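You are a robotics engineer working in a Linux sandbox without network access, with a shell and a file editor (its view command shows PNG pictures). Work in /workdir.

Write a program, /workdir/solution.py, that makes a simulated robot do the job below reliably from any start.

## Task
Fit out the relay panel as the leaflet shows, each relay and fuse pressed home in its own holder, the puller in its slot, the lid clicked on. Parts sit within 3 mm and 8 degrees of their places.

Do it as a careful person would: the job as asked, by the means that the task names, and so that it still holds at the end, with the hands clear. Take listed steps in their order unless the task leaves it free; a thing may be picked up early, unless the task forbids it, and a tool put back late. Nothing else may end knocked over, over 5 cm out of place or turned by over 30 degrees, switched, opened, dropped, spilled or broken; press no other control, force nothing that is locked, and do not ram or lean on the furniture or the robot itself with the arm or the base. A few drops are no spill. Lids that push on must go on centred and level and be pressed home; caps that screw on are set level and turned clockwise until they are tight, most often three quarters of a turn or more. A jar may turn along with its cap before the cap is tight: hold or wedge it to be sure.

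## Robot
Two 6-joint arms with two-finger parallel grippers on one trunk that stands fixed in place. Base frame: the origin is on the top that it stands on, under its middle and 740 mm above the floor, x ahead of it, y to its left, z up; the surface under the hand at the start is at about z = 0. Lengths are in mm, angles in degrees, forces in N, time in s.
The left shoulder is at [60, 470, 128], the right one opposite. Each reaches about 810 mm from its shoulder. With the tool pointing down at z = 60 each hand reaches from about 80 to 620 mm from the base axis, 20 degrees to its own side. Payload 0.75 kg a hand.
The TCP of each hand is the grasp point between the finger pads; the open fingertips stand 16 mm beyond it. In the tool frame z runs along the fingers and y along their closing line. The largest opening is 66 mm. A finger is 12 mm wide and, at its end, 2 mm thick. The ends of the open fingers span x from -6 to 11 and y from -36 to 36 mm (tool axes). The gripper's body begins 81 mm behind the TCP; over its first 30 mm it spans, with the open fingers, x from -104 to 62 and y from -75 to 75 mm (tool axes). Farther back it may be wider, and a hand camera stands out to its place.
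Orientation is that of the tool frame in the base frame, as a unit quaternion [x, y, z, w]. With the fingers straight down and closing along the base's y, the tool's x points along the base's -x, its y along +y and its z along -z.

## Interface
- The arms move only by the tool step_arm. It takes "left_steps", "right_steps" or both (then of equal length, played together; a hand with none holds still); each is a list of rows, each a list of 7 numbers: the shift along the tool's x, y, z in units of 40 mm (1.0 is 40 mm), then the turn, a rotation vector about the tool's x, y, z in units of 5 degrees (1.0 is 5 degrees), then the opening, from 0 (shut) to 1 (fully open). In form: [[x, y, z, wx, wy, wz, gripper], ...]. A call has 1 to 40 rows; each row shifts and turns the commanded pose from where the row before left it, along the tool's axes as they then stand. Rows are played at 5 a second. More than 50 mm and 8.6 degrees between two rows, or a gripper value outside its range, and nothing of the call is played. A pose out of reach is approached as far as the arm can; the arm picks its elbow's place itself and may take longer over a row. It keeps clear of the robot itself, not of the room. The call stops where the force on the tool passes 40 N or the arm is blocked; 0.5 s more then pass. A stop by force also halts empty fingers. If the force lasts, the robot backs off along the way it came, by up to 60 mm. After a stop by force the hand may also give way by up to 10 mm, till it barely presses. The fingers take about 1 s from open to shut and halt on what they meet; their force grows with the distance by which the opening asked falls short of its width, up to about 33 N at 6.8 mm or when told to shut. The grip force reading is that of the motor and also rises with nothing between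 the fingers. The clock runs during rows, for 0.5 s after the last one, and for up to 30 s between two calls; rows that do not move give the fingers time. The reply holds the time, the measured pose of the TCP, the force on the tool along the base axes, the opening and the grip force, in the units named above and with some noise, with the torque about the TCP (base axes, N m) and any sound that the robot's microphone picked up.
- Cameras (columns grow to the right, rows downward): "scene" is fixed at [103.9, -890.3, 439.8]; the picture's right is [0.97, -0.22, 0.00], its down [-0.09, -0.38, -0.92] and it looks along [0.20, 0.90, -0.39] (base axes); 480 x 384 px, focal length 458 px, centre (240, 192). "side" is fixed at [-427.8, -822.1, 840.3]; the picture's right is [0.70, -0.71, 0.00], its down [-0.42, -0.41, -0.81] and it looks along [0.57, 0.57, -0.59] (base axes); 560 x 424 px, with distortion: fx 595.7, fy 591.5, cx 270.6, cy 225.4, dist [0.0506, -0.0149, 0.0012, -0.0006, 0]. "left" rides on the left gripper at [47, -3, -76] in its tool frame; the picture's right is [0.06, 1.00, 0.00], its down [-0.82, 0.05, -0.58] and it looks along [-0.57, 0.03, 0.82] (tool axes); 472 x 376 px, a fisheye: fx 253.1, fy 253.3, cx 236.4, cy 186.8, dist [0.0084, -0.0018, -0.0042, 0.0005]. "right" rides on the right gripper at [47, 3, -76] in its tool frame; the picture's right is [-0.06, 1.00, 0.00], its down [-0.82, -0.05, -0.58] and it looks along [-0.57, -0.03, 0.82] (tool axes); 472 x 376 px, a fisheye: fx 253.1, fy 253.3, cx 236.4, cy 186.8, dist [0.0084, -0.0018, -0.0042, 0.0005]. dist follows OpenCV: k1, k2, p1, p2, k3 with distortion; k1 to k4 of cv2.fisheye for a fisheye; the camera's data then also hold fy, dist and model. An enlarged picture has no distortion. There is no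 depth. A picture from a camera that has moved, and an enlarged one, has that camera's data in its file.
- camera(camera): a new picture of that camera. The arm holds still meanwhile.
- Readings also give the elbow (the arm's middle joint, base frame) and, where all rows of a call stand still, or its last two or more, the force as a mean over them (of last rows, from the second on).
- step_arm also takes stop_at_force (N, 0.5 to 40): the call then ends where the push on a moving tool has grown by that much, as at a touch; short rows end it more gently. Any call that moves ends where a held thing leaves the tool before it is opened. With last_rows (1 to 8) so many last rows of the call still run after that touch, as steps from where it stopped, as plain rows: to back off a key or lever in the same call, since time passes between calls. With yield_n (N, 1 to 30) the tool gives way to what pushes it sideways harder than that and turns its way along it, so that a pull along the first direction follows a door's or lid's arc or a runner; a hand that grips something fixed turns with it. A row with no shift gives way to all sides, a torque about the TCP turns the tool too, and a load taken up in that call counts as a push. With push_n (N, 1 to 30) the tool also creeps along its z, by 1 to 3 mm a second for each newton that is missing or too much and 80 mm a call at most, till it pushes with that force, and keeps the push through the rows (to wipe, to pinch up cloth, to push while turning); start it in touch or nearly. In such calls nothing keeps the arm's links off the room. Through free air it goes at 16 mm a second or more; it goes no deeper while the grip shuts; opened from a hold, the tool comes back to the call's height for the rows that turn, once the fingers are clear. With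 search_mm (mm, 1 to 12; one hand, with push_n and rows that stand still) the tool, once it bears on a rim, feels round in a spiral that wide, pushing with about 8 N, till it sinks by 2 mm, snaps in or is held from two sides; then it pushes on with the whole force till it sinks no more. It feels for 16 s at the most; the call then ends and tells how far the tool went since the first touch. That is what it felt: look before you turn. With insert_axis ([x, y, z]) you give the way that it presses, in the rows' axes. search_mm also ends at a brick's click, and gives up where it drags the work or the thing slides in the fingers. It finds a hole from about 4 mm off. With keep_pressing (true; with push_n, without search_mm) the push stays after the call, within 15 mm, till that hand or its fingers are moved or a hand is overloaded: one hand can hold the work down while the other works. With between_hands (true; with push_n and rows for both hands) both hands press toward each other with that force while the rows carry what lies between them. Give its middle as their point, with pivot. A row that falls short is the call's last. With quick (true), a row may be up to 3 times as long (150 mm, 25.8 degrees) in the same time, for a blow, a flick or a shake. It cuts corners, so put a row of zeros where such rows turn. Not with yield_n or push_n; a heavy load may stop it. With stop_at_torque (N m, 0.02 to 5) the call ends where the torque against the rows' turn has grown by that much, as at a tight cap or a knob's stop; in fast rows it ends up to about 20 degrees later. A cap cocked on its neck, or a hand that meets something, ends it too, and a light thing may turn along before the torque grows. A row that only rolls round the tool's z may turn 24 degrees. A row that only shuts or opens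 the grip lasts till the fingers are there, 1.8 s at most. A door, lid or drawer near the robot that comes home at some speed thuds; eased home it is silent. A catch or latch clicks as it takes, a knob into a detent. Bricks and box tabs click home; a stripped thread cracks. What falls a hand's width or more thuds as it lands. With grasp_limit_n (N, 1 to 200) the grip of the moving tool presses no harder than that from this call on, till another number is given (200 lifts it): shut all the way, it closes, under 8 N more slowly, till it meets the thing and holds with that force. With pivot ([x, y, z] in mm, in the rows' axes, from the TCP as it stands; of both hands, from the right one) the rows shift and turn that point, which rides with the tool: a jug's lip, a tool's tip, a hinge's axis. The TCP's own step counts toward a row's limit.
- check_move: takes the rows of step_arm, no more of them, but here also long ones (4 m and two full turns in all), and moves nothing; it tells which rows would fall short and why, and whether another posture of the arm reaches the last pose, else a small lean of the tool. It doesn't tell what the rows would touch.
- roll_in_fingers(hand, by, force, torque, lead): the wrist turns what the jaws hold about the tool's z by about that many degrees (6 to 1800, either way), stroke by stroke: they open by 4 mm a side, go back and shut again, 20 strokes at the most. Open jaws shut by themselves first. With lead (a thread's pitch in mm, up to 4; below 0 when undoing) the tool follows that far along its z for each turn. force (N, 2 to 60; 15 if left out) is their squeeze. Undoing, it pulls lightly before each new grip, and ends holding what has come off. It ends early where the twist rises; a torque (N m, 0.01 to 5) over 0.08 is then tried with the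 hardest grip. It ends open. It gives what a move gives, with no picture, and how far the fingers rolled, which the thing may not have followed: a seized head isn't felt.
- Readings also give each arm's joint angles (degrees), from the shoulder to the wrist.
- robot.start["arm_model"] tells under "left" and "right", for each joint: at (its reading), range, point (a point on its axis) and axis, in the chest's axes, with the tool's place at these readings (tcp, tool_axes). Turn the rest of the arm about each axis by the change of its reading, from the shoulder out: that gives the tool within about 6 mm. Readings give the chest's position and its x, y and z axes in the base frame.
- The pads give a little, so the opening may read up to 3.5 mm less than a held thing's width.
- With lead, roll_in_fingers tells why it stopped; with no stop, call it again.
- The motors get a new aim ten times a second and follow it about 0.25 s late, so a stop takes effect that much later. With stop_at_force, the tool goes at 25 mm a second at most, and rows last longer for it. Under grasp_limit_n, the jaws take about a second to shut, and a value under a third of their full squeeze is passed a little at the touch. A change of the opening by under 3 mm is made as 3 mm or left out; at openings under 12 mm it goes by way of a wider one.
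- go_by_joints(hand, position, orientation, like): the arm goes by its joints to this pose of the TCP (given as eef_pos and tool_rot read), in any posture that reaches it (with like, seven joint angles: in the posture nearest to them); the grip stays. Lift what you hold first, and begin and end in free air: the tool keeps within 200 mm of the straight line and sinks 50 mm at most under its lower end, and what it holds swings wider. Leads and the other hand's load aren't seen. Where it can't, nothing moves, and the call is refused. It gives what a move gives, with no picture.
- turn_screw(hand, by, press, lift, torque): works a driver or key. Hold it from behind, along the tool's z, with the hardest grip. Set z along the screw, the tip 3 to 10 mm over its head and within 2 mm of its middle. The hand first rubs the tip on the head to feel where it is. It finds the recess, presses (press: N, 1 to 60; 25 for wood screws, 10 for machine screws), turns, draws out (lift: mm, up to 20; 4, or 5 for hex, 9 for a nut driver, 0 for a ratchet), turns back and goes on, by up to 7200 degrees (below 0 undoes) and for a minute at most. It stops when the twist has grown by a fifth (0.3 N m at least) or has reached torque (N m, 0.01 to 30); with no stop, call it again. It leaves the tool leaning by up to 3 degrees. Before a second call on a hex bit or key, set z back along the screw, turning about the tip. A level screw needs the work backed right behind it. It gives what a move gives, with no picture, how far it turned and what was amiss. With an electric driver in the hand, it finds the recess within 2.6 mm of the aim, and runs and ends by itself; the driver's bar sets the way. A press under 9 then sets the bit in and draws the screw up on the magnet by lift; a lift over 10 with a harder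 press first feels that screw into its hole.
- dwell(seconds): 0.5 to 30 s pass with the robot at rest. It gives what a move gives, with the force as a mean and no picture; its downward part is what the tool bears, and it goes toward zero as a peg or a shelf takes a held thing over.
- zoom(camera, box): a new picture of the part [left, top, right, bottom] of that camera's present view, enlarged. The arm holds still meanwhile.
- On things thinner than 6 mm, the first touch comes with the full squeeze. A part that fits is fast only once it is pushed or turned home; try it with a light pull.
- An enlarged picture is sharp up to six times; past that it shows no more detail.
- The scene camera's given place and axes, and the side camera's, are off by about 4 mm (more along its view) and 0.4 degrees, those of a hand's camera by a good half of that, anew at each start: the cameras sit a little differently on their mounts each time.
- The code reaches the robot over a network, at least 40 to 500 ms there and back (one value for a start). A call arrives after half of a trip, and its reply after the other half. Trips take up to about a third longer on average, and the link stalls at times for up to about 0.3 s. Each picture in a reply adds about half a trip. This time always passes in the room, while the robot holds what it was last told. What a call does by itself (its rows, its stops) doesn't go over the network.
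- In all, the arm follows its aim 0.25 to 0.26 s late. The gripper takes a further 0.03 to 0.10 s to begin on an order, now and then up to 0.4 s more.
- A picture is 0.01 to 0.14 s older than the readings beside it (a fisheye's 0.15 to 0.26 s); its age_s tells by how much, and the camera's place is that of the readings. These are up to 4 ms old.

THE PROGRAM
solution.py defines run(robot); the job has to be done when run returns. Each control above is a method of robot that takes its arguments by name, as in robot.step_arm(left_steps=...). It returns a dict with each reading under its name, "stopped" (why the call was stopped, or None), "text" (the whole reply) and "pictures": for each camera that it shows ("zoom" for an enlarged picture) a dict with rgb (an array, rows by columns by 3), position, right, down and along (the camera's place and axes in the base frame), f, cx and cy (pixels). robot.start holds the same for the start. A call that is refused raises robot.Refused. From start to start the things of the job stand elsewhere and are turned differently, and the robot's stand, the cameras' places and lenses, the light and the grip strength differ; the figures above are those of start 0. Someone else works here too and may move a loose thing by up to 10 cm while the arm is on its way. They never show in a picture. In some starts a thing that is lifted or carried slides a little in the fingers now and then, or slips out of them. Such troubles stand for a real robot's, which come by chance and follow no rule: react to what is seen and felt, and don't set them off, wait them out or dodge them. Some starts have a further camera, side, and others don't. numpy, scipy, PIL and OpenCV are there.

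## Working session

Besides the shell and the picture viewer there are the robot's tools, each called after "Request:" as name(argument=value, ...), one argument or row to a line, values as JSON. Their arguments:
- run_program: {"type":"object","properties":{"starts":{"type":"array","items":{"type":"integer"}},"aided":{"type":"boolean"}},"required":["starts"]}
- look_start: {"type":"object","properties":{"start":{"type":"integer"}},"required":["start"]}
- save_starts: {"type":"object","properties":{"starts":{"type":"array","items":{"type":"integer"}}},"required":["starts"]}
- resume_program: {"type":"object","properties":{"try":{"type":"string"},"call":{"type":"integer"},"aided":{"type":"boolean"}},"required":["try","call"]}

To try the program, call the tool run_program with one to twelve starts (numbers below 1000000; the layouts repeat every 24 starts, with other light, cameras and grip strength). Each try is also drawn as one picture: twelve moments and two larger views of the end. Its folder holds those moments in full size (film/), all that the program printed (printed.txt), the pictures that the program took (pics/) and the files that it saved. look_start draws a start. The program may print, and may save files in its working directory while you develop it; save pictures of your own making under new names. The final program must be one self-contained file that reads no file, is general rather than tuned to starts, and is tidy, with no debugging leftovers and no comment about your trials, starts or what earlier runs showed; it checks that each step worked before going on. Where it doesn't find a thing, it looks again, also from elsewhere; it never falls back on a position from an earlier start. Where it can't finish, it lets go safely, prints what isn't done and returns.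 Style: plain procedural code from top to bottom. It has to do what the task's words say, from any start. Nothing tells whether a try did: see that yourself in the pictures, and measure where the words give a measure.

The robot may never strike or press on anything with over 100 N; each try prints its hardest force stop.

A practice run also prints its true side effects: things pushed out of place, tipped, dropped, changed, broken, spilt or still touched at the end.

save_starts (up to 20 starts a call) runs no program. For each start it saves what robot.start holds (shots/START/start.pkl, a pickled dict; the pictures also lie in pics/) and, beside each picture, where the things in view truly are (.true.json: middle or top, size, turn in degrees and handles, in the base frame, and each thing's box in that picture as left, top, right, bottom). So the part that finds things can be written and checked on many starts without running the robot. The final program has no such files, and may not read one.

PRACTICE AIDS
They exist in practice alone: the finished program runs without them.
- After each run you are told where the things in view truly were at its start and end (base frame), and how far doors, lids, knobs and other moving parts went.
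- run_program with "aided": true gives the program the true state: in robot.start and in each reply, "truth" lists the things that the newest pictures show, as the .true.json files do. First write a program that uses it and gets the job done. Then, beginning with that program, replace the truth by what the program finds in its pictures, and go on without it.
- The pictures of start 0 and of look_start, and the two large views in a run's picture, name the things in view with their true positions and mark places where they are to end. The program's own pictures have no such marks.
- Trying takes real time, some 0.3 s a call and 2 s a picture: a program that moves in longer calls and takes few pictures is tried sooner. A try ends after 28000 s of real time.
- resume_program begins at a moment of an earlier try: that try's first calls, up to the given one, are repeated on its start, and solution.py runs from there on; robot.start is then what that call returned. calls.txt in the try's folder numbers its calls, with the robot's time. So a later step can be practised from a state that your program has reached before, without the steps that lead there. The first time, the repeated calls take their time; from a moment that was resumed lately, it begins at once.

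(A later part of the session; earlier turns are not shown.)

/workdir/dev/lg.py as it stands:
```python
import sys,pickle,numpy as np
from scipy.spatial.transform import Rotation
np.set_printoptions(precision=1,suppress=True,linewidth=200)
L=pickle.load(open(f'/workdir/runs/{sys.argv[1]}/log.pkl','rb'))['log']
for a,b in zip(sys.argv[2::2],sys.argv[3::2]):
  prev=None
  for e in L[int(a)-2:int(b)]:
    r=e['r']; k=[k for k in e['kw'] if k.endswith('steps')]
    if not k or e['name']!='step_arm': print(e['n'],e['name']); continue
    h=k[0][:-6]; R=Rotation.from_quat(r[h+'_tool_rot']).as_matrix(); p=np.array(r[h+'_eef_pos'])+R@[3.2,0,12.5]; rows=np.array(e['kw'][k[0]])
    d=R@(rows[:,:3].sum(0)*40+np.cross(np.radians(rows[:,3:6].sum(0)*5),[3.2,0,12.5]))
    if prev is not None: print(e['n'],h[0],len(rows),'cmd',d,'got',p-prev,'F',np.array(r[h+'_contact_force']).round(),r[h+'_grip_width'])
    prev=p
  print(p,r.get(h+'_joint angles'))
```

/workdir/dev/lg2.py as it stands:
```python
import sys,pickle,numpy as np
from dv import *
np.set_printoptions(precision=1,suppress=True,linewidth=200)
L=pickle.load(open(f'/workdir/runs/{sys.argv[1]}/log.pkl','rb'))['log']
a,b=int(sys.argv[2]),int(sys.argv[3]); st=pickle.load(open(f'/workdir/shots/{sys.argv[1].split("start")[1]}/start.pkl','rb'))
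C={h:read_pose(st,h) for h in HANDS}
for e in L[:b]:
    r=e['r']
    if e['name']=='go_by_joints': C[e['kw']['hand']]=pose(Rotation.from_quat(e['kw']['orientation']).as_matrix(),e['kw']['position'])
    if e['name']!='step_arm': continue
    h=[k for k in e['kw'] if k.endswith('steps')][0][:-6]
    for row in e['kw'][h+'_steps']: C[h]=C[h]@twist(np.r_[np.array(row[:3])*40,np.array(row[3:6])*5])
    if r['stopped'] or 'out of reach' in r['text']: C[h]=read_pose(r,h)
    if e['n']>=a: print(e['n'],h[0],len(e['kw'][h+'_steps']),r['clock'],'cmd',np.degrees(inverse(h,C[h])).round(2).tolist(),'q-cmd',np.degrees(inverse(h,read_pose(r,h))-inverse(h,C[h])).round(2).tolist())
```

```bash
cd /workdir; sed -n 21,30p /tmp/mon.txt; for s in 0 1 2 3; do echo "#### $s"; grep -v -e ' see ' -e there -e width -e sights runs/028_start$s/trace.txt | cut -c1-330; done
```

```text
21:04:13
Mem:            3984        1258        2517          13         446        2726
167700 13.4 python3.13
166816 13.3 python3.13
165656 12.3 python3.13
21:04:58
Mem:            3984        1270        2482          13         470        2714
168156 11.1 python3.13
168044 11.0 python3.13
168012 11.7 python3.13
#### 0
64/141 ===== 16 small blue fuse
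68/158 move left 4.39 0.54 15 [450.  432.    2.5]
79/174 take left True [ 0.5 -1.1  0.2] 29.10
90/194 direct left 1.36 52
102/210 take left True [ 0.4 -0.3  0.4] 29.10
109/224 inspect True 0.83 [-0.1 -0.6  0.7 -0.8  0.   0. ] [ 0.4 -0.4 -0. ]
114/229 hover 4 [0.1 0.2 9.2] [-0.1 -0.6  0.3]
124/237 SOUND heard: snap
124/237 work [0.5, -0.4, -0.4, 5.8] [0.6, -0.8, 0.7, 5.8] [0.4, -0.8, 1.4, 8.1] [0.4, -0.5, 2.7, 10.7] [0.2, -0.7, 3.6, 13.6] [0.3, 0.4, 6.0, 17.7]
127/238 inspect True 0.87 [ 0.1  0.7  0.7  4.8 -0.   0.1] [ 0.2 -0.1 -0. ]
127/238 stands [ 0.1  1.1  1.2  5.9  0.1 -0.7]
129/241 RESULT True
129/241 ===== 10 small red fuse
137/251 move left 3.49 0.45 15 [366.  360.    2.5]
145/262 take left True [ 0.4 -0.4  0.8] 29.10
159/282 direct left 1.18 52
168/293 take left True [-0.1 -0.8  0.8] 29.10
175/312 inspect True 0.89 [-0.  -0.5  0.9 -2.  -0.  -0.1] [ 0.3 -0.1  0. ]
190/326 hover 14 [0.4 0.4 7.8] [-0.1 -0.9  0.1]
198/332 work [0.3, -0.0, -0.8, 5.7] [1.0, -0.1, 0.3, 4.2] [0.4, -0.1, 1.2, 7.1] [0.2, -0.1, 2.8, 11.5] [0.0, 0.1, 3.4, 12.1] [0.2, 0.5, 4.9, 18.9]
201/333 inspect True 0.85 [-0.1  0.7 -0.3  1.9  0.  -0. ] [ 0.3 -0.1 -0.2]
201/333 stands [-0.   0.9  1.1  2.6  0.2 -0.3]
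217/356 SOUND heard: snap
217/356 press left 0 [-0.1] [-0.4 -0.6 -0.1] [ 1.3 -0.4 10.1] ['snap']
218/358 RESULT True
218/358 ===== 18 fuse puller
222/363 upright puller 0.52 [-1.4  0.9 -0.2 -0.  -0.   1.2]
222/363 direct left 1.67 27
233/374 take left True [0.1 1.1 0.4] 18
240/384 inspect True 0.77 [ 1.2  0.3  0.3  0.1 -1.5  0. ] [ 0.6 -0.5 -0.4]
253/397 hover 12 [-0.3  0.2 17.9] [-0.1  0.9 -0.1]
256/399 work [-1.5, -0.7, -3.4, -0.6] [1.5, 0.8, -1.4, 0.2]
260/402 inspect True 0.77 [-0.3  0.2  0.1  0.   0.7  0. ] [ 0.4 -0.1 -0.3]
271/412 hover 10 [ 0.1 -0.4 16.2] [-0.  -0.2 -0.1]
277/416 work [-0.3, -0.5, 0.9, 5.2] [-0.3, -0.7, 0.9, 7.0]
281/419 inspect True 0.76 [-0.2  0.   0.1  0.1  0.2 -0. ] [ 0.1  0.  -0.2]
301/436 inspect True 0.78 [ 0.4 -0.3 -0.2 -0.2 -0.7  0.1] [ 0.3 -0.2 -0.3]
316/449 hover 14 [-0.1  0.3 16.1] [ 0.1  0.6 -0.1]
320/452 work [-0.1, -0.4, -0.5, 0.1] [0.8, 0.3, 1.5, 1.6]
324/455 inspect True 0.75 [-0.5 -0.4  0.1  0.   0.7  0. ] [ 0.1  0.1 -0.5]
336/466 hover 11 [-0.2 -0.1 13.2] [-0.1  0.1  0.1]
343/472 work [-0.2, -0.1, 2.2, 1.2] [-0.2, 0.1, 2.5, 3.9] [-0.3, -0.1, 4.3, 4.5] [-0.0, 0.3, 9.5, 4.0] [0.1, -0.0, 17.3, 6.7]
346/473 inspect True 0.54 [ 1.8  0.3 -2.4 -0.3 -3.   0. ] [ 0.3 -0.4 -0.2]
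346/473 stands [ 1.4 -0.3 -4.5 -0.4 -2.6  0.1]
348/477 RESULT True
348/477 ===== None lid
353/488 upright lid 0.98 [-0.6  0.8 -0.5  0.   0.  -0.4]
353/488 direct left 0.43 15
368/506 take left True [0.2 0.3 0.3] 21.60
376/525 inspect True 0.76 [-0.6 -0.3  2.2  0.1  0.1  0. ] [ 0.4 -0.3 -0.2]
382/531 hover 5 [0.1 0.2 7.4] [-0.  -0.1  0.2]
397/543 SOUND heard: snap
397/543 work [0.3, 0.4, 4.6, 7.5] [0.3, 0.4, 4.5, 5.7] [0.2, 0.4, 4.6, 8.4] [0.2, 0.4, 4.6, 11.8] [0.1, 0.3, 4.6, 16.3] [-0.0, 0.3, 4.6, 19.4] [-0.3, 0.3, 5.7, 22.5]
400/544 inspect True 0.75 [ 0.  -0.1 -0.1 -0.2 -0.   0.2] [ 0.1 -0.2  0. ]
400/544 stands [-0.1 -0.   0.3 -0.5 -0.4  0.1]
402/548 RESULT True
#### 1
63/159 ===== 16 small blue fuse
67/178 move left 5.01 0.68 0 [426.  432.    2.5]
76/191 take left True [ 0.  -0.7  0.9] 29.10
89/215 direct left 1.67 46
98/230 take left True [-0.6 -0.1  0.7] 29.10
105/251 inspect True 0.98 [ 0.2 -0.6  0.8 -2.7  0.  -0.1] [ 0.  -0.1  0.2]
112/260 hover 6 [-0.2 -0.3  9.2] [-0.  -0.  -0.4]
122/271 work [-0.6, -0.3, -0.2, 4.2] [-0.3, -0.6, 0.7, 5.1] [-0.1, -0.5, 1.0, 9.6] [0.3, -0.3, 2.3, 10.4] [0.0, 0.2, 3.4, 12.4] [0.4, 0.5, 4.4, 16.3]
125/272 inspect True 0.80 [  0.    2.    0.4 -13.7  -0.    0. ] [-0.3 -0.3 -0. ]
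125/272 stands [  0.    2.3   2.4 -12.9   0.   -0. ]
128/276 inspect True 0.90 [ -0.1  -1.2  -3.5 -23.4  -0.    0. ] [ 0.  -0.3  0.1]
133/285 hover 4 [0.3 0.  9.4] [ 0.5 -0.5 -0. ]
145/298 work [0.1, -1.7, 2.6, 2.0] [-0.0, -1.7, 2.7, 5.0] [-0.0, -1.5, 3.7, 8.7] [0.0, -1.4, 3.8, 11.8] [0.1, -1.4, 3.9, 15.3]
148/299 inspect True 0.80 [ 0.  -0.9  3.4  8.   0.  -0. ] [-0.3 -0.2  0.2]
148/299 stands [-0.6 -2.6  6.4  8.5 -1.1 -0.3]
149/303 STOP left_steps None clock: 302.7 left_eef_pos: [255.3, 6.0, 60.5] left_tool_rot: [0.721, -0.692, 0.015, 0.034] left_contact_force: [0.8, -1.9, -1.5] left_wrist_torque: [0
151/303 inspect True 0.84 [-0.1 -1.2 -1.  28.7  0.  -0. ] [ 0.1 -0.1  0.3]
169/326 hover 17 [-0.2 -0.3  9. ] [-0.3  1.  -0.7]
179/337 SOUND heard: snap
179/337 work [-0.4, 0.1, 0.4, 9.1] [0.6, -0.3, 1.3, 10.2] [0.9, -0.4, 3.2, 13.2] [0.9, -0.3, 3.6, 12.7] [0.6, 0.4, 5.0, 14.5]
182/338 inspect True 0.89 [-0.1 -0.1  0.  -0.9  0.  -0.1] [-0.  -0.2  0. ]
182/338 stands [ 0.1  0.8  1.3 -1.9  0.2 -0.3]
184/343 RESULT True
184/343 ===== 10 small red fuse
190/355 move left 3.38 0.12 0 [438.  432.    2.5]
200/372 take left True [0.  0.4 0.1] 29.10
215/396 direct left 1.25 52
224/414 take left True [-0.5  1.   0.8] 29.10
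231/434 inspect True 0.96 [-0.1 -0.1  0.  -0.1  0.1 -0.1] [ 0.1 -0.2 -0. ]
247/453 hover 15 [0.3 0.2 6.7] [ 0.6 -0.5 -0.2]
256/463 work [1.0, -0.6, -0.1, 7.7] [0.6, -0.4, 0.6, 5.9] [0.1, -0.4, 1.2, 9.5] [-0.0, -0.3, 1.5, 8.6] [-0.2, 0.4, 3.1, 10.6] [-0.2, 0.6, 3.6, 12.5] [-0.4, 0.8, 4.7, 18.1]
259/464 inspect True 0.82 [-0.   0.5 -0.1  1.3  0.  -0. ] [ 0.2 -0.3  0.2]
259/464 stands [-0.5  1.   1.9  2.  -0.1  0.2]
275/492 SOUND heard: snap
275/492 press left 0 [0.4] [0.7 0.  0.4] [ 1.7 -2.2 10.4] ['snap']
276/494 RESULT True
276/494 ===== 18 fuse puller
280/499 upright puller 0.51 [-0.7  3.2 -0.3 -0.  -0.  -0.2]
280/499 direct left 0.86 0
292/515 take left True [-1.7  0.  -0.7] 22
299/532 inspect True 0.65 [ 0.2 -0.2  0.7  1.1  0.4  0.1] [-0.   0.3  0. ]
304/540 hover 4 [ 0.2 -0.1 18.2] [-0.4 -0.4  0. ]
321/558 work [-0.2, 0.1, 15.7, 0.8]
324/559 inspect True 0.48 [ 0.3 -1.8  2.4 -7.4  0.  -0. ] [-0.6  0.4 -0.4]
324/559 stands [ 0.1 -2.2  1.6 -7.9 -0.4 -0.1]
326/564 RESULT True
326/564 ===== None lid
331/577 upright lid 0.94 [-0.7  0.5 -0.2 -0.  -0.   0.1]
331/577 direct left 0.13 0
349/603 take left True [-0.9  0.8 -1.2] 21.60
356/622 inspect True 0.72 [-3.2  0.3 -2.2 -0.   0.2  0.1] [-0.4  0.3 -0.5]
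374/642 inspect True 0.70 [ 3.8  0.   0.6  0.1 -3.8 -0.1] [-0.3  0.3  0.1]
385/656 hover 10 [-0.1 -0.4  7.7] [-0.3  0.2 -0. ]
395/668 work [-0.6, 0.6, 6.3, 6.9]
398/669 inspect True 0.73 [ 0.2 -0.1  1.9 -0.1 -0.2  0.1] [-0.7  0.3 -0.2]
398/669 stands [0.1 0.1 1.4 0.2 0.3 0.1]
399/672 SOUND heard: snap
400/674 RESULT True
#### 2
64/161 ===== 16 small blue fuse
68/180 move left 3.50 0.21 0 [402.  384.    2.5]
77/195 take left True [ 0.1 -0.7  0.2] 29.10
90/220 direct left 1.28 52
100/238 take left True [0.8 0.1 0.8] 29.10
107/258 inspect True 1.05 [-0.  -0.3  0.5 -1.5  0.1 -0.1] [ 0.1 -0.2  0. ]
118/272 hover 10 [-0.3  0.   7.7] [-0.3 -0.3 -0. ]
125/280 SOUND heard: snap
125/280 work [-0.7, 0.1, -0.8, 2.2] [-0.1, 0.2, 1.1, 4.4] [-0.4, 0.0, 1.8, 9.5] [-0.4, -0.1, 3.6, 12.0] [-0.4, 0.9, 6.0, 10.1]
128/281 inspect True 0.87 [-0.1 -0.2  0.5 -0.1  0.  -0.1] [ 0.3 -0.2 -0.2]
128/281 stands [-0.3  0.8  0.4  0.7 -0.1  0. ]
130/286 RESULT True
130/286 ===== 10 small red fuse
135/298 move left 4.50 0.59 0 [378.  408.    2.5]
144/318 take left True [ 0.  -0.1  0.4] 29.10
159/348 direct left 1.50 46
169/367 take left True [-0.4  0.3  0.9] 29.10
176/385 inspect True 0.88 [-0.2  0.  -0.2 -1.1 -0.1 -0.1] [ 0.1 -0.1  0. ]
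186/398 hover 9 [ 0.1 -0.3  9.1] [ 0.2 -0.4 -0. ]
195/408 work [-0.2, -0.2, -0.5, 4.3] [-0.1, -0.2, 1.2, 7.0] [-0.2, -0.1, 1.8, 9.9] [-0.2, -0.4, 3.5, 11.6] [-0.2, -0.1, 4.0, 14.9]
198/409 inspect True 0.87 [-0.   1.7 -3.5 -8.  -0.   0. ] [-0.1 -0.2 -0. ]
198/409 stands [-0.4  1.5 -0.9 -7.4 -0.2  0.4]
214/438 SOUND heard: snap
214/438 press left 0 [3.5 0. ] [-0.6  0.8  0. ] [ 1.  -2.4 15.9] ['snap']
215/439 RESULT True
215/439 ===== 18 fuse puller
219/445 upright puller 0.63 [ 0.   0.2 -0.2  0.  -0.   1.6]
219/445 direct left 1.55 27
233/463 take left True [-0.4 -0.3  0.5] 18
240/476 inspect True 0.84 [ 0.1  0.1  0.1  0.  -0.7 -0.1] [ 0.4 -0.4 -0.3]
254/493 hover 13 [ 0.5  0.6 17.6] [-0.5  0.4 -0.1]
257/496 work [0.2, 0.6, -2.7, -1.0] [0.7, -0.2, -0.3, 1.3]
261/499 inspect True 0.84 [-0.2 -0.1  0.4 -0.   0.2 -0. ] [ 0.3 -0.1 -0.3]
278/518 inspect True 0.86 [ 0.1 -0.1  0.1 -0.1 -0.1 -0.1] [ 0.3 -0.3  0.1]
296/538 inspect True 0.87 [-0.2  0.2  0.   0.2  0.5 -0.1] [ 0.3 -0.2 -0.2]
310/556 hover 13 [-0.3 -0.  14.7] [ 0.5 -0.2  0.1]
318/564 work [-0.3, 0.0, 4.1, 3.8] [0.5, 0.3, 10.2, 2.2] [0.3, 1.0, 17.3, 7.2]
321/566 inspect True 0.55 [-1.2  0.3 -0.6  0.2  1.9 -0.1] [ 0.3 -0.1 -0. ]
321/566 stands [-1.4  0.4 -2.3 -0.3  1.5 -0.3]
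323/571 RESULT True
323/571 ===== None lid
328/584 upright lid 0.93 [-0.7  0.1 -0.1  0.   0.   0.2]
328/584 direct left 0.34 15
342/601 take left True [-0.2  0.2  0.9] 21.60
350/621 inspect True 0.75 [ 0.   0.3  0.4  0.6 -0.8 -0.3] [ 0.2 -0.3 -0.3]
354/628 hover 3 [-0.1  0.2  8.1] [-0.3 -0.  -0.1]
367/642 SOUND heard: snap
367/642 work [0.1, -0.3, -0.2, -1.6] [0.6, -0.1, -0.1, -1.8] [1.8, 0.5, 3.0, 3.3] [1.8, 0.6, 3.1, 1.9] [1.7, 0.6, 3.2, 5.7] [0.8, 0.5, 4.4, 9.0] [0.2, 0.4, 4.9, 13.5] [0.2, 0.2, 5.0, 18.1] [-0.5, 0.1, 5.8, 19.7]
370/643 inspect True 0.74 [ 0.2  0.1  0.2  0.3 -0.5 -0.2] [ 0.3 -0.3 -0.4]
370/643 stands [ 0.   0.1  0.4  0.5  0.5 -0.1]
372/649 RESULT True
#### 3
64/155 ===== 16 small blue fuse
68/174 move left 4.37 0.84 15 [186.  252.    2.5]
77/193 take left True [-0.6  0.4  0.5] 29.10
94/218 direct left 1.40 52
109/238 take left True [ 0.9 -0.   1.1] 29.10
116/257 inspect True 0.99 [-0.2  0.1 -0.1 -2.3 -0.   0.1] [ 0.1 -0.2 -0.2]
123/265 hover 6 [ 0.2 -0.3  8.9] [ 0.2 -0.3  0.1]
131/274 work [0.7, -0.7, -2.0, 1.0] [0.1, 0.1, -0.5, 4.4] [-0.4, 0.2, 1.3, 10.4] [-0.6, 0.1, 1.8, 11.5] [-0.5, 0.4, 3.8, 13.6] [0.0, 1.6, 4.8, 13.5]
134/275 inspect True 0.81 [-0.4 -0.1  0.1 -1.7  0.1  0. ] [ 0.1 -0.6 -0. ]
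134/275 stands [-0.5  1.   1.8 -0.7  0.1  0.2]
150/302 SOUND heard: snap
150/302 press left 0 [ 1.8 -0.2] [-0.1 -0.  -0.2] [ 1.8 -1.6 14.5] ['snap']
151/304 RESULT True
151/304 ===== 10 small red fuse
155/312 direct left 2.92 46
176/338 take left True [-0.6 -0.5  1. ] 29.10
183/354 inspect True 1.03 [-0.3 -0.   0.  -1.7  0.  -0.1] [ 0.2 -0.4 -0. ]
196/369 hover 12 [-0.2 -0.   7.6] [-0.1 -0.7 -0.5]
205/378 SOUND heard: snap
205/378 work [0.3, -0.3, 0.3, 2.6] [0.3, -0.7, 0.9, 5.5] [0.4, -0.5, 1.8, 8.8] [0.0, -0.0, 3.0, 11.9] [0.0, 0.1, 3.5, 15.0] [-0.3, 1.4, 6.9, 12.9]
208/380 inspect True 0.75 [-0.2  1.6  0.8  7.9 -0.1 -0. ] [ 0.2 -0.1 -0. ]
208/380 stands [-0.5  3.   0.4  9.2 -0.  -0.1]
209/383 SOUND heard: pop
211/383 inspect True 1.05 [ -0.1  -2.7  -0.1 -14.2   0.1   0. ] [ 0.6 -0.1  0.1]
223/397 hover 11 [-0.2 -0.1  7.5] [-0.2 -0.7 -0.2]
230/404 work [0.9, -0.0, -0.1, 5.7] [1.2, -0.0, 0.8, 4.3] [0.7, -0.0, 1.8, 8.7] [0.7, 0.2, 3.8, 14.0]
233/405 inspect True 0.80 [-0.4  3.2  0.4 18.  -0.  -0. ] [ 0.2 -0.4  0.2]
233/405 stands [-0.2  3.   3.2 18.7 -0.1 -0.8]
236/409 inspect True 0.93 [  0.3  -2.4   0.4 -14.    0.   -0. ] [ 0.5 -0.3 -0. ]
249/424 hover 12 [-0.3  0.2  7.3] [-0.4  0.1 -0.2]
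258/433 SOUND heard: snap
258/433 work [0.3, -0.3, 1.0, 6.4] [0.3, -0.2, 1.7, 8.0] [0.5, -0.2, 2.5, 9.1] [0.6, 0.2, 3.6, 13.5] [0.1, 0.7, 6.9, 15.7]
261/434 inspect True 0.80 [ 0.1  1.6  1.4 13.2 -0.   0.1] [ 0.  -0.3 -0.1]
261/434 stands [-0.3  2.4  1.  12.7  0.4 -0.1]
262/438 SOUND heard: pop
264/438 inspect True 1.06 [  0.2  -3.4   0.  -19.2  -0.   -0.1] [ 0.4 -0.3  0. ]
278/454 hover 13 [0.3 0.1 7.7] [-0.  -1.  -0.3]
286/462 SOUND heard: snap
286/462 work [0.3, 0.1, -1.1, 1.9] [-0.4, 0.0, 0.4, 5.2] [-0.2, 0.1, 1.2, 8.8] [-0.5, 0.6, 2.6, 11.1] [-0.5, 0.8, 2.8, 14.0] [-0.1, 1.8, 6.4, 13.7]
289/463 inspect True 0.75 [-0.1  2.1  0.6 11.6 -0.  -0.1] [ 0.2 -0.2 -0.2]
289/463 stands [-0.6  3.   0.6 13.   0.3 -0.2]
290/466 SOUND heard: pop
292/466 inspect True 1.07 [  0.6  -4.    1.  -20.   -0.1   0. ] [ 0.2 -0.3  0. ]
308/484 hover 15 [-0.2  0.   7.7] [-0.2 -0.5 -0. ]
317/494 SOUND heard: snap
317/494 work [0.7, -0.2, 0.3, 7.5] [0.8, -0.5, 0.6, 10.6] [0.5, -0.5, 1.3, 10.4] [0.3, -0.6, 2.5, 11.5] [0.2, -0.5, 3.0, 13.8] [-0.4, 0.8, 6.5, 15.4]
320/495 inspect True 0.79 [-0.1  0.3  1.1  4.8 -0.   0.1] [ 0.3 -0.5 -0.1]
320/495 stands [ 0.2  0.5  1.   5.7  0.4 -0. ]
322/500 RESULT True
322/500 ===== 18 fuse puller
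327/510 upright puller 0.56 [-0.4  0.4 -0.1 -0.  -0.  -0.6]
327/510 direct left 0.89 0
338/525 take left True [-0.1 -0.2  0.8] 22
345/541 inspect True 0.74 [ 0.2 -0.1  0.4  3.2  0.2  0. ] [ 0.1  0.1 -0.1]
358/557 hover 12 [-0.1 -0.2 14.5] [ 0.1 -0.4 -0.1]
365/564 work [0.1, 0.6, 2.3, 3.4] [-0.2, 0.2, 7.2, 1.9] [-0.5, -0.1, 14.1, 3.9] [-0.5, -0.1, 17.4, 14.5]
368/565 inspect True 0.45 [  0.2  -1.9   4.1 -11.7   0.1  -0.1] [ 0.1  0.1 -0.1]
368/565 stands [ -0.   -2.2   2.2 -12.1  -0.2   0.4]
370/571 RESULT True
370/571 ===== None lid
375/584 upright lid 0.87 [ 0.4 -0.3  0.7 -0.  -0.  -0.8]
375/584 direct left 0.20 0
387/599 take left True [-0.8 -0.1 -1.1] 21.60
394/618 inspect True 0.65 [-0.9 -0.3 -0.6 -0.1  4.7 -0.5] [-0.3  0.2 -0.3]
412/637 inspect True 0.67 [-1.3 -0.1 -0.1 -0.1  5.5  0.2] [-0.1  0.4 -0.2]
432/658 inspect True 0.70 [-2.1  0.1  1.3 -0.1  4.2  0. ] [-0.1  0.2 -0.2]
442/671 hover 9 [ 0.2 -0.   8.2] [0.3 0.  0.2]
456/685 SOUND heard: snap
456/685 work [-0.4, -0.3, 5.6, 8.7] [-0.6, -0.6, 5.6, 9.5] [-0.6, -0.6, 5.7, 15.0] [-0.9, -1.2, 6.2, 15.5]
459/687 inspect True 0.61 [-0.6 -0.1 -0.8 -0.   5.3 -0.1] [-0.3  0.3 -0.3]
459/687 stands [-1.6 -0.3 -1.5 -0.4  5.9 -0. ]
461/692 RESULT True
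```

```bash
cd /workdir; for s in 4 5 6 9; do echo "#### $s"; grep -v -e there -e width -e sights -e SOUND -e RESULT -e 'see .* 1\.[0-9]* 0\.[1-9]' runs/028_start$s/trace.txt | cut -c1-200 | grep -v -e 'inspect True 0.[789]' -e 'inspect True 1' ; done
```

```text
#### 4
64/171 ===== 16 small blue fuse
69/190 direct left 2.14 52
70/196 STOP left_steps None clock: 195.6 left_eef_pos: [186.7, 381.6, 93.3] left_tool_rot: [0.869, 0.193, -0.445, 0.1] left_contact_force: [1.2, -0.3, 1.0] left_wrist_torque: [0.
75/207 move left 3.68 0.10 0 [462.  456.    2.5]
84/225 take left True [-1.3  0.3  0. ] 29.10
99/252 direct left 1.33 52
111/275 take left True [1.2 0.4 1.9] 29.10
133/315 hover 14 [ 0.4 -0.3  7.4] [-0.2 -0.2  0. ]
140/323 work [1.0, -0.9, -0.4, 6.1] [0.8, -0.9, 1.0, 4.1] [0.7, -0.8, 1.9, 8.8] [0.4, -0.7, 3.3, 10.6] [0.2, -0.8, 4.0, 14.2]
143/324 stands [ 0.3  1.6  3.  12.2  0.2 -0.3]
161/349 hover 14 [1.5 0.6 7.5] [0.6 1.1 0.4]
169/359 work [1.0, 0.9, -0.5, 3.7] [0.7, 0.7, 0.8, 6.9] [0.5, 0.7, 1.0, 8.7] [-0.0, 0.7, 3.2, 12.5] [-0.2, 0.7, 3.7, 13.8] [-0.2, 0.8, 4.8, 20.1]
172/360 stands [ 0.2  0.6  1.6 -2.9  0.3 -0.4]
187/388 press right 0 [0.3] [ 0.7 -0.4  0.3] [ 3.4  1.8 11. ] ['snap']
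188/390 ===== 10 small red fuse
193/403 move left 3.62 0.16 0 [354.  444.    2.5]
207/425 take left True [0.2 0.4 0.4] 29.10
220/450 direct left 1.52 52
238/478 take left True [-0.5 -0.4  1.7] 29.10
260/520 hover 14 [ 0.4 -0.4  8.9] [-0.2  0.5  0.1]
269/531 work [-0.3, -0.7, -1.1, 3.6] [-0.2, -0.6, -0.7, 5.7] [-0.5, -0.6, -0.3, 7.4] [-0.2, -0.2, 0.6, 11.0] [-0.4, 0.5, 2.5, 14.4] [-0.2, 2.1, 5.7, 14.5]
272/532 stands [-0.5  0.5  0.3 -4.1  0.2 -0. ]
274/537 ===== 18 fuse puller
279/551 upright puller 0.56 [-1.2  0.6 -0.2 -0.  -0.   0.5]
279/551 direct left 1.60 27
293/571 take left True [-0.6  0.7 -0.9] 18
305/592 hover 4 [ 0.4 -0.2 16.2] [-0.   0.4 -0.1]
309/597 work [0.3, 0.0, -1.6, -2.2] [1.2, 0.2, 0.5, 0.8]
348/646 hover 16 [-0.9  1.2 18.1] [ 0.2 -0.3 -0. ]
357/657 work [0.3, -0.2, 0.9, 0.8] [0.1, -0.2, 3.7, 2.5] [0.1, -0.1, 9.1, 3.6] [0.3, -0.4, 16.1, 4.7]
360/658 inspect True 0.53 [ 0.8 -0.2  1.6 -0.1 -1.3  0.2] [ 0.2 -0.3  0.1]
360/658 stands [ 0.5 -0.1  0.2 -0.5 -2.   0.4]
362/665 ===== None lid
367/677 upright lid 0.98 [ 1.2 -0.5  0.5  0.   0.  -0. ]
367/677 direct left 0.36 15
384/700 take left True [-0.1  0.4  0.4] 21.60
405/742 hover 12 [0.7 0.2 8.4] [-0.2  0.1  0.1]
410/748 work [0.5, -0.3, -2.7, -1.9] [-0.5, 0.8, -1.3, -0.5] [0.6, -0.6, 1.8, 2.4]
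420/762 hover 5 [-0.2  0.   8.8] [0.1 0.1 0. ]
435/781 work [-0.7, -0.4, 3.7, 2.0] [-0.3, -0.1, 3.8, 4.7] [-0.3, -0.1, 3.8, 10.3] [-0.3, -0.0, 3.9, 14.9] [-0.4, -0.1, 3.8, 17.1] [-0.8, -0.2, 4.8, 19.2]
438/782 stands [-0.2 -0.3  0.4 -0.6  0.4  0. ]
#### 5
64/140 ===== 16 small blue fuse
69/162 move right 5.16 1.08 15 [ 150.  -216.     2.5]
80/175 take right True [-0.1  0.3  0.7] 29.10
93/192 direct right 1.72 46
106/210 take right True [ 0.9 -0.6  1.4] 29.10
119/234 hover 4 [ 0.2 -0.3  9. ] [ 0.   0.6 -0.1]
129/242 work [-0.1, -0.1, 1.0, 7.1] [-0.0, -0.5, 1.5, 8.3] [-0.1, -0.2, 2.8, 10.9] [0.0, 0.3, 3.7, 11.0] [0.5, 0.7, 6.1, 15.6]
132/243 stands [ 0.2  0.5  0.9 -2.6 -0.1  0.2]
134/246 ===== 10 small red fuse
139/258 move left 5.23 1.15 42 [390.  240.    2.5]
155/276 take left True [ 0.1 -0.8  1.1] 29.10
168/295 direct left 1.57 52
177/309 take left True [0.2 0.7 0.7] 29.10
189/329 hover 4 [ 0.1 -0.3  9.1] [-0.4 -0.7 -0.1]
197/336 work [0.6, -0.9, -1.2, 1.5] [-0.6, -0.8, -0.5, 3.8] [-1.7, -0.7, 0.2, 7.0] [-1.4, -0.6, 0.7, 10.2] [-0.8, -0.5, 1.7, 12.7]
210/346 hover 8 [0.4 0.  7.9] [-0.   0.6  0.1]
218/352 work [0.2, -0.3, 0.1, 4.6] [0.4, -0.3, 0.6, 4.0] [0.0, -0.2, 1.6, 9.5] [-0.0, -0.3, 3.5, 14.2] [0.0, -0.3, 3.8, 12.8]
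221/353 stands [0.2 1.3 2.8 6.2 0.3 0. ]
238/377 press left 0 [ 3.3  2.9  2.8 -0.1] [-0.1  0.6 -0.1] [ 1.9 -5.  28. ] ['snap']
239/379 ===== 18 fuse puller
243/383 upright puller 0.61 [-0.7  0.3 -0.4 -0.  -0.   1.5]
243/383 direct left 1.55 27
256/397 take left True [-0.2  0.2  0.6] 18
278/421 hover 14 [-1.3 -1.4 18.3] [0.2 0.9 0.1]
285/426 work [-0.9, -0.9, -0.8, 0.7] [0.8, 0.9, 0.4, 3.0]
342/472 hover 14 [-0.2  0.3 18.3] [-0.2  0.6  0.1]
354/482 work [-0.2, -0.3, 1.1, 2.1] [0.4, -0.3, 2.5, 1.5] [0.6, 0.5, 4.9, 3.1] [0.4, 0.5, 8.9, 3.9] [0.5, 0.3, 13.5, 7.2] [0.6, 0.5, 18.1, 11.5]
357/482 inspect True 0.51 [-0.6  0.2  2.1 -0.1  1.4  0.1] [ 0.2 -0.2 -0.2]
357/482 stands [ 0.1  0.1 -0.  -0.3  1.7 -0.2]
359/486 ===== None lid
364/498 upright lid 0.88 [-1.7 -0.2 -0.5  0.   0.  -0.8]
364/498 direct left 0.36 15
381/512 take left True [-1.4 -0.9 -0.7] 21.60
395/537 hover 5 [-0.1 -0.1  6.2] [-0.1 -0.   0. ]
408/548 work [-0.0, -0.4, 3.0, 0.3] [0.3, -0.0, 4.1, 1.1] [0.4, -0.0, 4.6, 11.2] [0.1, 0.1, 4.8, 11.0] [0.2, 0.1, 4.9, 14.5] [0.3, 0.2, 5.0, 16.8] [0.3, 0.2, 5.1, 20.0] [-0.4, -0.3, 6.0, 20.6]
411/549 stands [-0.1 -0.3  0.3 -0.3  0.8 -0.1]
#### 6
60/136 ===== 16 small blue fuse
67/153 move left 4.30 0.32 0 [402.  204.    2.5]
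77/169 take left True [-0.4  0.9  0.4] 29.10
89/190 direct left 1.57 52
107/213 take left True [-0.7  0.   1. ] 29.10
129/246 hover 14 [0.3 1.6 7.5] [ 0.  -0.9  0.3]
136/252 work [1.1, -0.4, -0.7, 3.9] [1.0, -0.4, -0.7, 5.8] [0.8, -0.4, 1.6, 8.7] [0.8, -0.3, 3.1, 11.8] [0.7, -0.4, 4.1, 14.0]
139/254 stands [ 0.5  1.5  3.  11.3  0.5 -0.3]
155/280 press left 0 [2.9 2.5 0.9] [-0.8  0.6  0.9] [ 1.5 -7.8 17.8] ['snap']
156/282 ===== 10 small red fuse
160/290 move left 3.02 0.24 0 [414.  192.    2.5]
169/306 take left True [-0.6  0.1  0.1] 29.10
184/326 direct left 1.20 52
203/348 take left True [ 0.3 -0.3  1.1] 29.10
225/381 hover 14 [ 1.5 -0.3  8. ] [ 0.3 -0.5  0. ]
233/388 work [0.6, 0.1, -0.8, 3.5] [-0.1, 0.3, 0.8, 5.0] [0.2, 0.1, 1.9, 9.8] [0.0, 0.2, 3.6, 12.0] [-0.1, 0.2, 4.0, 11.6]
236/389 stands [-0.   1.5  1.9 24.   0.5  0.1]
254/408 hover 14 [ 0.3 -0.2  8.6] [-0.   0.8  0.2]
263/416 work [0.7, -0.6, -0.6, 2.7] [0.1, -0.6, 0.2, 3.5] [-0.0, -0.4, 1.0, 6.9] [-0.4, 0.2, 2.7, 9.5] [-0.4, 0.8, 3.1, 12.8] [-0.6, 1.5, 4.5, 19.8]
266/417 stands [-0.7  1.   2.2 -3.7  0.2  0.2]
282/442 press left 0 [ 2.  -0.2] [ 0.8  0.4 -0.2] [ 2.1 -4.  16.4] ['snap']
283/444 ===== 18 fuse puller
287/449 upright puller 0.48 [ 1.5 -0.8 -0.2 -0.  -0.   1.4]
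287/449 direct left 0.94 0
299/462 take left True [-0.2  0.6 -0.2] 22
309/478 hover 2 [-0.1  0.4 17.2] [ 0.1 -0.2 -0.1]
327/495 work [0.1, 0.2, 15.5, 1.7]
330/496 inspect True 0.56 [ -0.2  -4.8   3.8 -16.1   0.   -0.1] [-0.3 -0.6 -0.3]
330/496 stands [ -0.   -4.5   3.2 -16.3  -0.2  -0.1]
332/501 ===== None lid
337/512 upright lid 0.95 [ 1.9 -1.2  0.4  0.   0.   0.2]
337/512 direct left 0.14 0
343/524 upright lid 0.04 [-6.   7.3  0.  -0.   0.  -1.1]
345/527 upright lid 0.09 [  4.  -14.4   0.    0.   -0.   -0.9]
#### 9
64/139 ===== 16 small blue fuse
68/156 move left 3.31 0.60 0 [354.  252.    2.5]
79/169 take left True [-0.5  0.3  0.1] 29.10
93/189 direct left 1.22 52
109/210 take left True [ 0.4 -0.7  1.2] 29.10
128/239 hover 11 [0.1 0.  8.4] [ 0.2 -0.6 -0.1]
135/244 work [0.0, -0.9, -2.4, 1.5] [-0.2, 0.0, -0.2, 2.9] [-0.6, -0.0, 0.8, 8.7] [-0.4, -0.0, 2.2, 11.1] [-0.2, -0.1, 3.3, 15.2] [0.5, 1.4, 6.0, 16.4]
138/246 stands [ 0.1  0.9  0.9 -0.7 -0.2 -0.2]
140/248 ===== 10 small red fuse
145/259 move left 3.92 0.80 30 [378.  360.    2.5]
161/280 take left True [0.5 0.2 0.9] 29.10
174/300 direct left 1.09 52
191/320 take left True [-0.4 -0.4  1.2] 29.10
204/340 hover 5 [-0.3 -0.3  8.8] [-0.5 -0.3  0.3]
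213/347 work [0.5, -0.7, 0.1, 3.1] [0.4, -0.8, 0.9, 4.6] [0.1, 0.4, 2.2, 8.9] [0.2, 0.3, 3.5, 11.4] [-0.3, 1.2, 5.2, 8.3]
216/348 stands [-0.7  3.   0.5 11.6  0.1 -0.3]
234/364 hover 14 [0.5 0.2 8.3] [ 0.1 -0.4 -0.1]
242/370 work [1.2, -1.6, -2.2, 1.2] [0.2, 0.4, -1.1, 2.9] [-0.2, -0.0, 0.0, 5.3] [-0.3, 0.2, 1.9, 9.4] [-0.2, 0.2, 3.3, 14.6] [-0.2, 0.5, 3.7, 15.7] [0.2, 1.9, 5.1, 16.7]
245/371 stands [-0.2  1.   1.4  4.6 -0.1 -0.2]
247/375 ===== 18 fuse puller
252/385 upright puller 0.54 [-0.9  0.9 -0.1 -0.  -0.  -0.5]
252/385 direct left 0.90 0
265/400 take left True [0.  0.6 0.6] 22
290/429 inspect True 0.66 [0.  0.1 0.3 0.4 0.3 0.2] [-0.4  0.4 -1. ]
309/445 inspect True 0.67 [ 0.   0.1  0.4 -0.6  0.1  0.2] [-0.6  0.7 -1. ]
324/458 hover 14 [ 0.   0.1 17.4] [-0.1  0.5  0.1]
336/468 work [-0.0, -0.4, 2.8, -0.2] [-0.1, -0.2, 4.2, 0.5] [-0.1, -0.2, 7.5, 2.2] [-0.6, -0.8, 15.0, 2.0] [-0.4, -0.9, 16.9, 12.5]
339/468 inspect True 0.43 [-0.5 -2.   2.9 -9.3  0.1 -0.3] [-0.4  0.4 -0.9]
339/468 stands [-0.2 -1.9  1.6 -8.5  0.2 -0.3]
341/473 ===== None lid
346/487 upright lid 0.90 [-1.7 -1.6 -0.2  0.   0.   0.1]
346/487 direct left 0.20 15
362/501 take left True [-0.7 -0.6 -0.5] 21.60
398/545 hover 9 [ 0.2 -0.2  7.2] [-0.2 -0.6 -0.2]
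408/553 work [0.7, -0.2, -1.0, -0.3] [-0.3, 0.1, 1.3, 1.4] [-0.8, 0.3, 4.7, 7.7] [-0.7, 0.2, 4.7, 10.6] [-0.8, 0.0, 4.8, 13.1] [-0.9, 0.0, 4.8, 15.3] [-0.9, -0.0, 5.0, 19.0] [-0.5, 0.5, 5.8, 21.9]
411/554 stands [-0.1  0.3  0.5  0.5 -0.   0. ]
```

```bash
cd /workdir; python3 dev/lg.py 028_start0 240 257;  python3 dev/lg2.py 028_start0 241 256; python3 dev/lg.py 028_start3 394 411;  python3 dev/lg2.py 028_start3 395 411
```

```text
239 zoom
240 zoom
242 l 1 cmd [ 0.9  0.6 -2. ] got [ 0.7  0.4 -0.3] F [ 4. -9. -1.] 7.3
243 l 1 cmd [ 0.4  0.3 -2. ] got [ 0.3  0.5 -1.9] F [ 4. -9. -0.] 7.3
244 l 1 cmd [ 0.1  0.  -2. ] got [ 1.1  0.2 -0.7] F [ 3. -8. -0.] 7.3
245 l 1 cmd [-0.7 -0.1 -2. ] got [ 0.3 -0.2 -0.2] F [ 3. -7. -1.] 7.3
246 l 1 cmd [-0.9  0.1 -2. ] got [-0.3  1.6 -4.6] F [ 3. -9. -0.] 7.3
247 l 1 cmd [-0.7 -1.   0.5] got [ 0.   0.3 -0.6] F [ 2. -7. -1.] 7.3
248 l 1 cmd [-0.7 -1.2  0.6] got [-1.9 -1.3  0.7] F [ 2. -5. -1.] 7.3
249 l 1 cmd [ 0.6 -0.3  0.2] got [0.  0.  0.2] F [ 1. -4. -1.] 7.3
250 l 1 cmd [ 0.6 -0.3  0.2] got [ 0.8  0.6 -0. ] F [-0.  1. -3.] 7.3
251 l 1 cmd [-0.  -0.7  0.4] got [-0.7 -0.9  0.4] F [-1.  1. -2.] 7.3
252 l 1 cmd [ 0.4 -0.1  0. ] got [ 1.6 -1.7  1.3] F [ 3. -7. -1.] 7.3
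253 l 1 cmd [-0.8  1.1 -0.6] got [-1.2  1.3 -0.9] F [ 1. -4. -0.] 7.3
254 l 1 cmd [ 0.   0.1 -1. ] got [ 0.2 -0.3  0.3] F [ 1. -4.  0.] 7.3
255 l 1 cmd [-0.   0.3 -1. ] got [ 0.5 -0.7  0.6] F [ 3. -7. -1.] 7.3
256 l 1 cmd [-1.3  3.9 -8.5] got [-1.3  2.8 -1.9] F [-0. -2.  0.] 7.3
257 l 2 cmd [ 2.2 -0.1 11.7] got [-0.1  0.5 -0.5] F [ 4. -8. -1.] 7.3
[ 290.4 -117.4   57.6] [65.0, 42.7, 0.0, 59.1, 13.0, 54.4, 149.8]
241 l 5 386.9 cmd [64.79, 41.51, 57.65, 12.8, 56.29, 150.35] q-cmd [0.41, 1.62, -1.0, -0.58, 0.4, 0.59]
242 l 1 387.7 cmd [64.79, 41.59, 57.85, 12.5, 56.05, 150.57] q-cmd [0.35, 1.44, -0.91, -0.27, 0.35, 0.34]
243 l 1 388.5 cmd [64.79, 41.67, 58.06, 12.38, 55.8, 150.65] q-cmd [0.31, 1.37, -0.78, -0.12, 0.27, 0.21]
244 l 1 389.3 cmd [64.79, 41.75, 58.28, 12.39, 55.48, 150.61] q-cmd [0.23, 1.21, -0.68, -0.13, 0.12, 0.18]
245 l 1 390.1 cmd [64.79, 41.85, 58.51, 12.65, 55.24, 150.41] q-cmd [0.22, 1.12, -0.85, -0.41, 0.2, 0.37]
246 l 1 390.9 cmd [64.79, 41.94, 58.72, 12.94, 55.08, 150.19] q-cmd [0.2, 1.03, -0.24, -0.67, -0.22, 0.57]
247 l 1 391.7 cmd [64.79, 41.94, 58.72, 13.33, 54.91, 149.97] q-cmd [0.19, 0.99, -0.05, -1.04, -0.19, 0.74]
248 l 1 392.5 cmd [64.79, 41.94, 58.72, 13.77, 54.7, 149.72] q-cmd [0.19, 0.98, -0.03, -0.68, -0.07, 0.82]
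249 l 1 393.3 cmd [64.79, 41.94, 58.73, 13.65, 54.54, 149.65] q-cmd [0.18, 0.97, -0.05, -0.56, 0.12, 0.9]
250 l 1 394.1 cmd [64.79, 41.93, 58.73, 13.53, 54.37, 149.57] q-cmd [0.19, 0.92, -0.01, -0.84, 0.28, 0.99]
251 l 1 394.9 cmd [64.79, 41.93, 58.73, 13.67, 54.18, 149.46] q-cmd [0.17, 0.97, -0.1, -0.56, 0.43, 0.81]
252 l 1 395.6 cmd [64.79, 41.93, 58.73, 13.56, 54.1, 149.51] q-cmd [0.16, 0.84, 0.11, -0.52, -0.39, 0.68]
253 l 1 396.6 cmd [64.79, 41.93, 58.73, 13.58, 54.5, 149.5] q-cmd [0.18, 0.93, -0.05, -0.53, -0.12, 0.78]
254 l 1 397.4 cmd [64.79, 41.98, 58.83, 13.58, 54.39, 149.47] q-cmd [0.19, 0.88, -0.18, -0.58, -0.09, 0.83]
255 l 1 398.1 cmd [64.79, 42.02, 58.92, 13.53, 54.36, 149.48] q-cmd [0.16, 0.82, -0.26, -0.44, -0.31, 0.74]
256 l 1 398.9 cmd [64.79, 42.45, 59.36, 13.31, 54.79, 149.52] q-cmd [0.15, 0.34, -0.5, -0.31, -0.07, 0.37]
393 zoom
394 zoom
396 l 1 cmd [-0.  -0.9 -2. ] got [ 0.6 -1.4 -0.1] F [-2.  3. -1.] 11.3
397 l 1 cmd [-0.4  0.1 -2. ] got [ 0.7 -1.4 -1.2] F [-1.  3. -0.] 11.3
398 l 1 cmd [-0.9  1.  -2. ] got [-0.1 -0.2 -0.3] F [0. 2. 1.] 11.3
399 l 1 cmd [-0.8  1.1 -2. ] got [-0.5 -0.6 -1.7] F [ 2. -4.  2.] 11.3
400 l 1 cmd [-0.4  1.6 -1.5] got [-0.8  0.8 -0.8] F [ 2. -3.  1.] 11.3
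401 l 1 cmd [ 0.2  1.  -1. ] got [-0.4  0.3 -0.2] F [ 1. -2.  0.] 11.3
402 l 1 cmd [ 0.3  0.7 -0.8] got [-0.1  0.2 -0.3] F [ 0. -1.  1.] 11.3
403 l 1 cmd [ 0.4  0.6 -0.6] got [-0.   0.4 -0.7] F [ 1. -1.  1.] 11.3
404 l 1 cmd [ 0.4  0.2 -0.1] got [ 0.   0.1 -0.2] F [ 0. -1.  1.] 11.3
405 l 1 cmd [0.3 0.1 0. ] got [-0.   0.3 -0.7] F [ 1. -0.  1.] 11.3
406 l 1 cmd [ 0.4 -0.1 -0. ] got [-0.1  0.1 -0.2] F [ 2. -3.  2.] 11.3
407 l 1 cmd [ 0.4 -0.2 -0. ] got [ 0.1  0.1 -0.3] F [-1. -0.  2.] 11.3
408 l 1 cmd [ 0.3 -0.3 -0. ] got [ 0.2  0.5 -0.8] F [-2.  3. -0.] 11.3
409 l 1 cmd [ 0.2 -0.7 -0.1] got [ 0.5 -0.1 -1.1] F [ 0. -3.  2.] 11.3
410 l 5 cmd [ 2.9 -4.4 26.1] got [-1.4 -0.1  8.9] F [-0. -0. -6.] 11.3
411 zoom
[295.1  77.1  89.8] None
395 l 3 621.1 cmd [60.29, 27.56, 74.05, -1.26, 83.94, -28.59] q-cmd [-0.23, -0.17, 1.41, -0.8, -0.5, 0.14]
396 l 1 622.1 cmd [60.29, 27.64, 74.29, -1.12, 83.41, -28.7] q-cmd [-0.26, -0.24, 1.15, -0.81, -0.34, 0.19]
397 l 1 623.1 cmd [60.29, 27.73, 74.54, -1.03, 83.15, -28.8] q-cmd [-0.27, -0.16, 0.83, -0.87, -0.44, 0.12]
398 l 1 624.1 cmd [60.29, 27.83, 74.8, -0.96, 83.15, -28.82] q-cmd [-0.25, -0.22, 0.57, -0.93, -0.48, 0.24]
399 l 1 625.1 cmd [60.29, 27.93, 75.05, -0.92, 83.17, -28.88] q-cmd [-0.26, -0.23, 0.49, -0.75, -0.83, 0.26]
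400 l 1 626.1 cmd [60.29, 28.01, 75.26, -1.03, 83.31, -28.91] q-cmd [-0.25, -0.34, 0.5, -0.59, -0.94, 0.14]
401 l 1 627.2 cmd [60.29, 28.06, 75.38, -1.2, 83.35, -28.89] q-cmd [-0.13, -0.43, 0.48, -0.63, -0.99, 0.27]
402 l 1 628.2 cmd [60.29, 28.11, 75.49, -1.37, 83.34, -28.87] q-cmd [-0.14, -0.42, 0.36, -0.44, -0.9, 0.15]
403 l 1 629.2 cmd [60.29, 28.14, 75.57, -1.54, 83.32, -28.85] q-cmd [-0.13, -0.39, 0.32, -0.35, -0.84, 0.16]
404 l 1 630.2 cmd [60.29, 28.15, 75.58, -1.66, 83.3, -28.83] q-cmd [-0.09, -0.38, 0.33, -0.33, -0.82, 0.2]
405 l 1 631.2 cmd [60.29, 28.15, 75.58, -1.76, 83.29, -28.82] q-cmd [-0.12, -0.32, 0.37, -0.2, -0.8, 0.15]
406 l 1 632.2 cmd [60.29, 28.15, 75.58, -1.84, 83.21, -28.81] q-cmd [-0.08, -0.32, 0.41, -0.23, -0.74, 0.22]
407 l 1 633.2 cmd [60.29, 28.15, 75.58, -1.91, 83.11, -28.8] q-cmd [0.03, -0.36, 0.53, -0.41, -0.77, 0.2]
408 l 1 634.2 cmd [60.29, 28.15, 75.58, -1.93, 83.01, -28.75] q-cmd [0.0, -0.19, 0.43, -0.44, -0.49, 0.13]
409 l 1 635.2 cmd [60.29, 28.15, 75.58, -1.88, 82.83, -28.7] q-cmd [-0.03, -0.14, 0.56, -0.52, -0.59, 0.07]
410 l 5 637.1 cmd [59.74, 26.15, 73.56, -0.74, 84.37, -29.41] q-cmd [0.3, 1.31, 1.73, -0.85, -0.74, 0.36]
```

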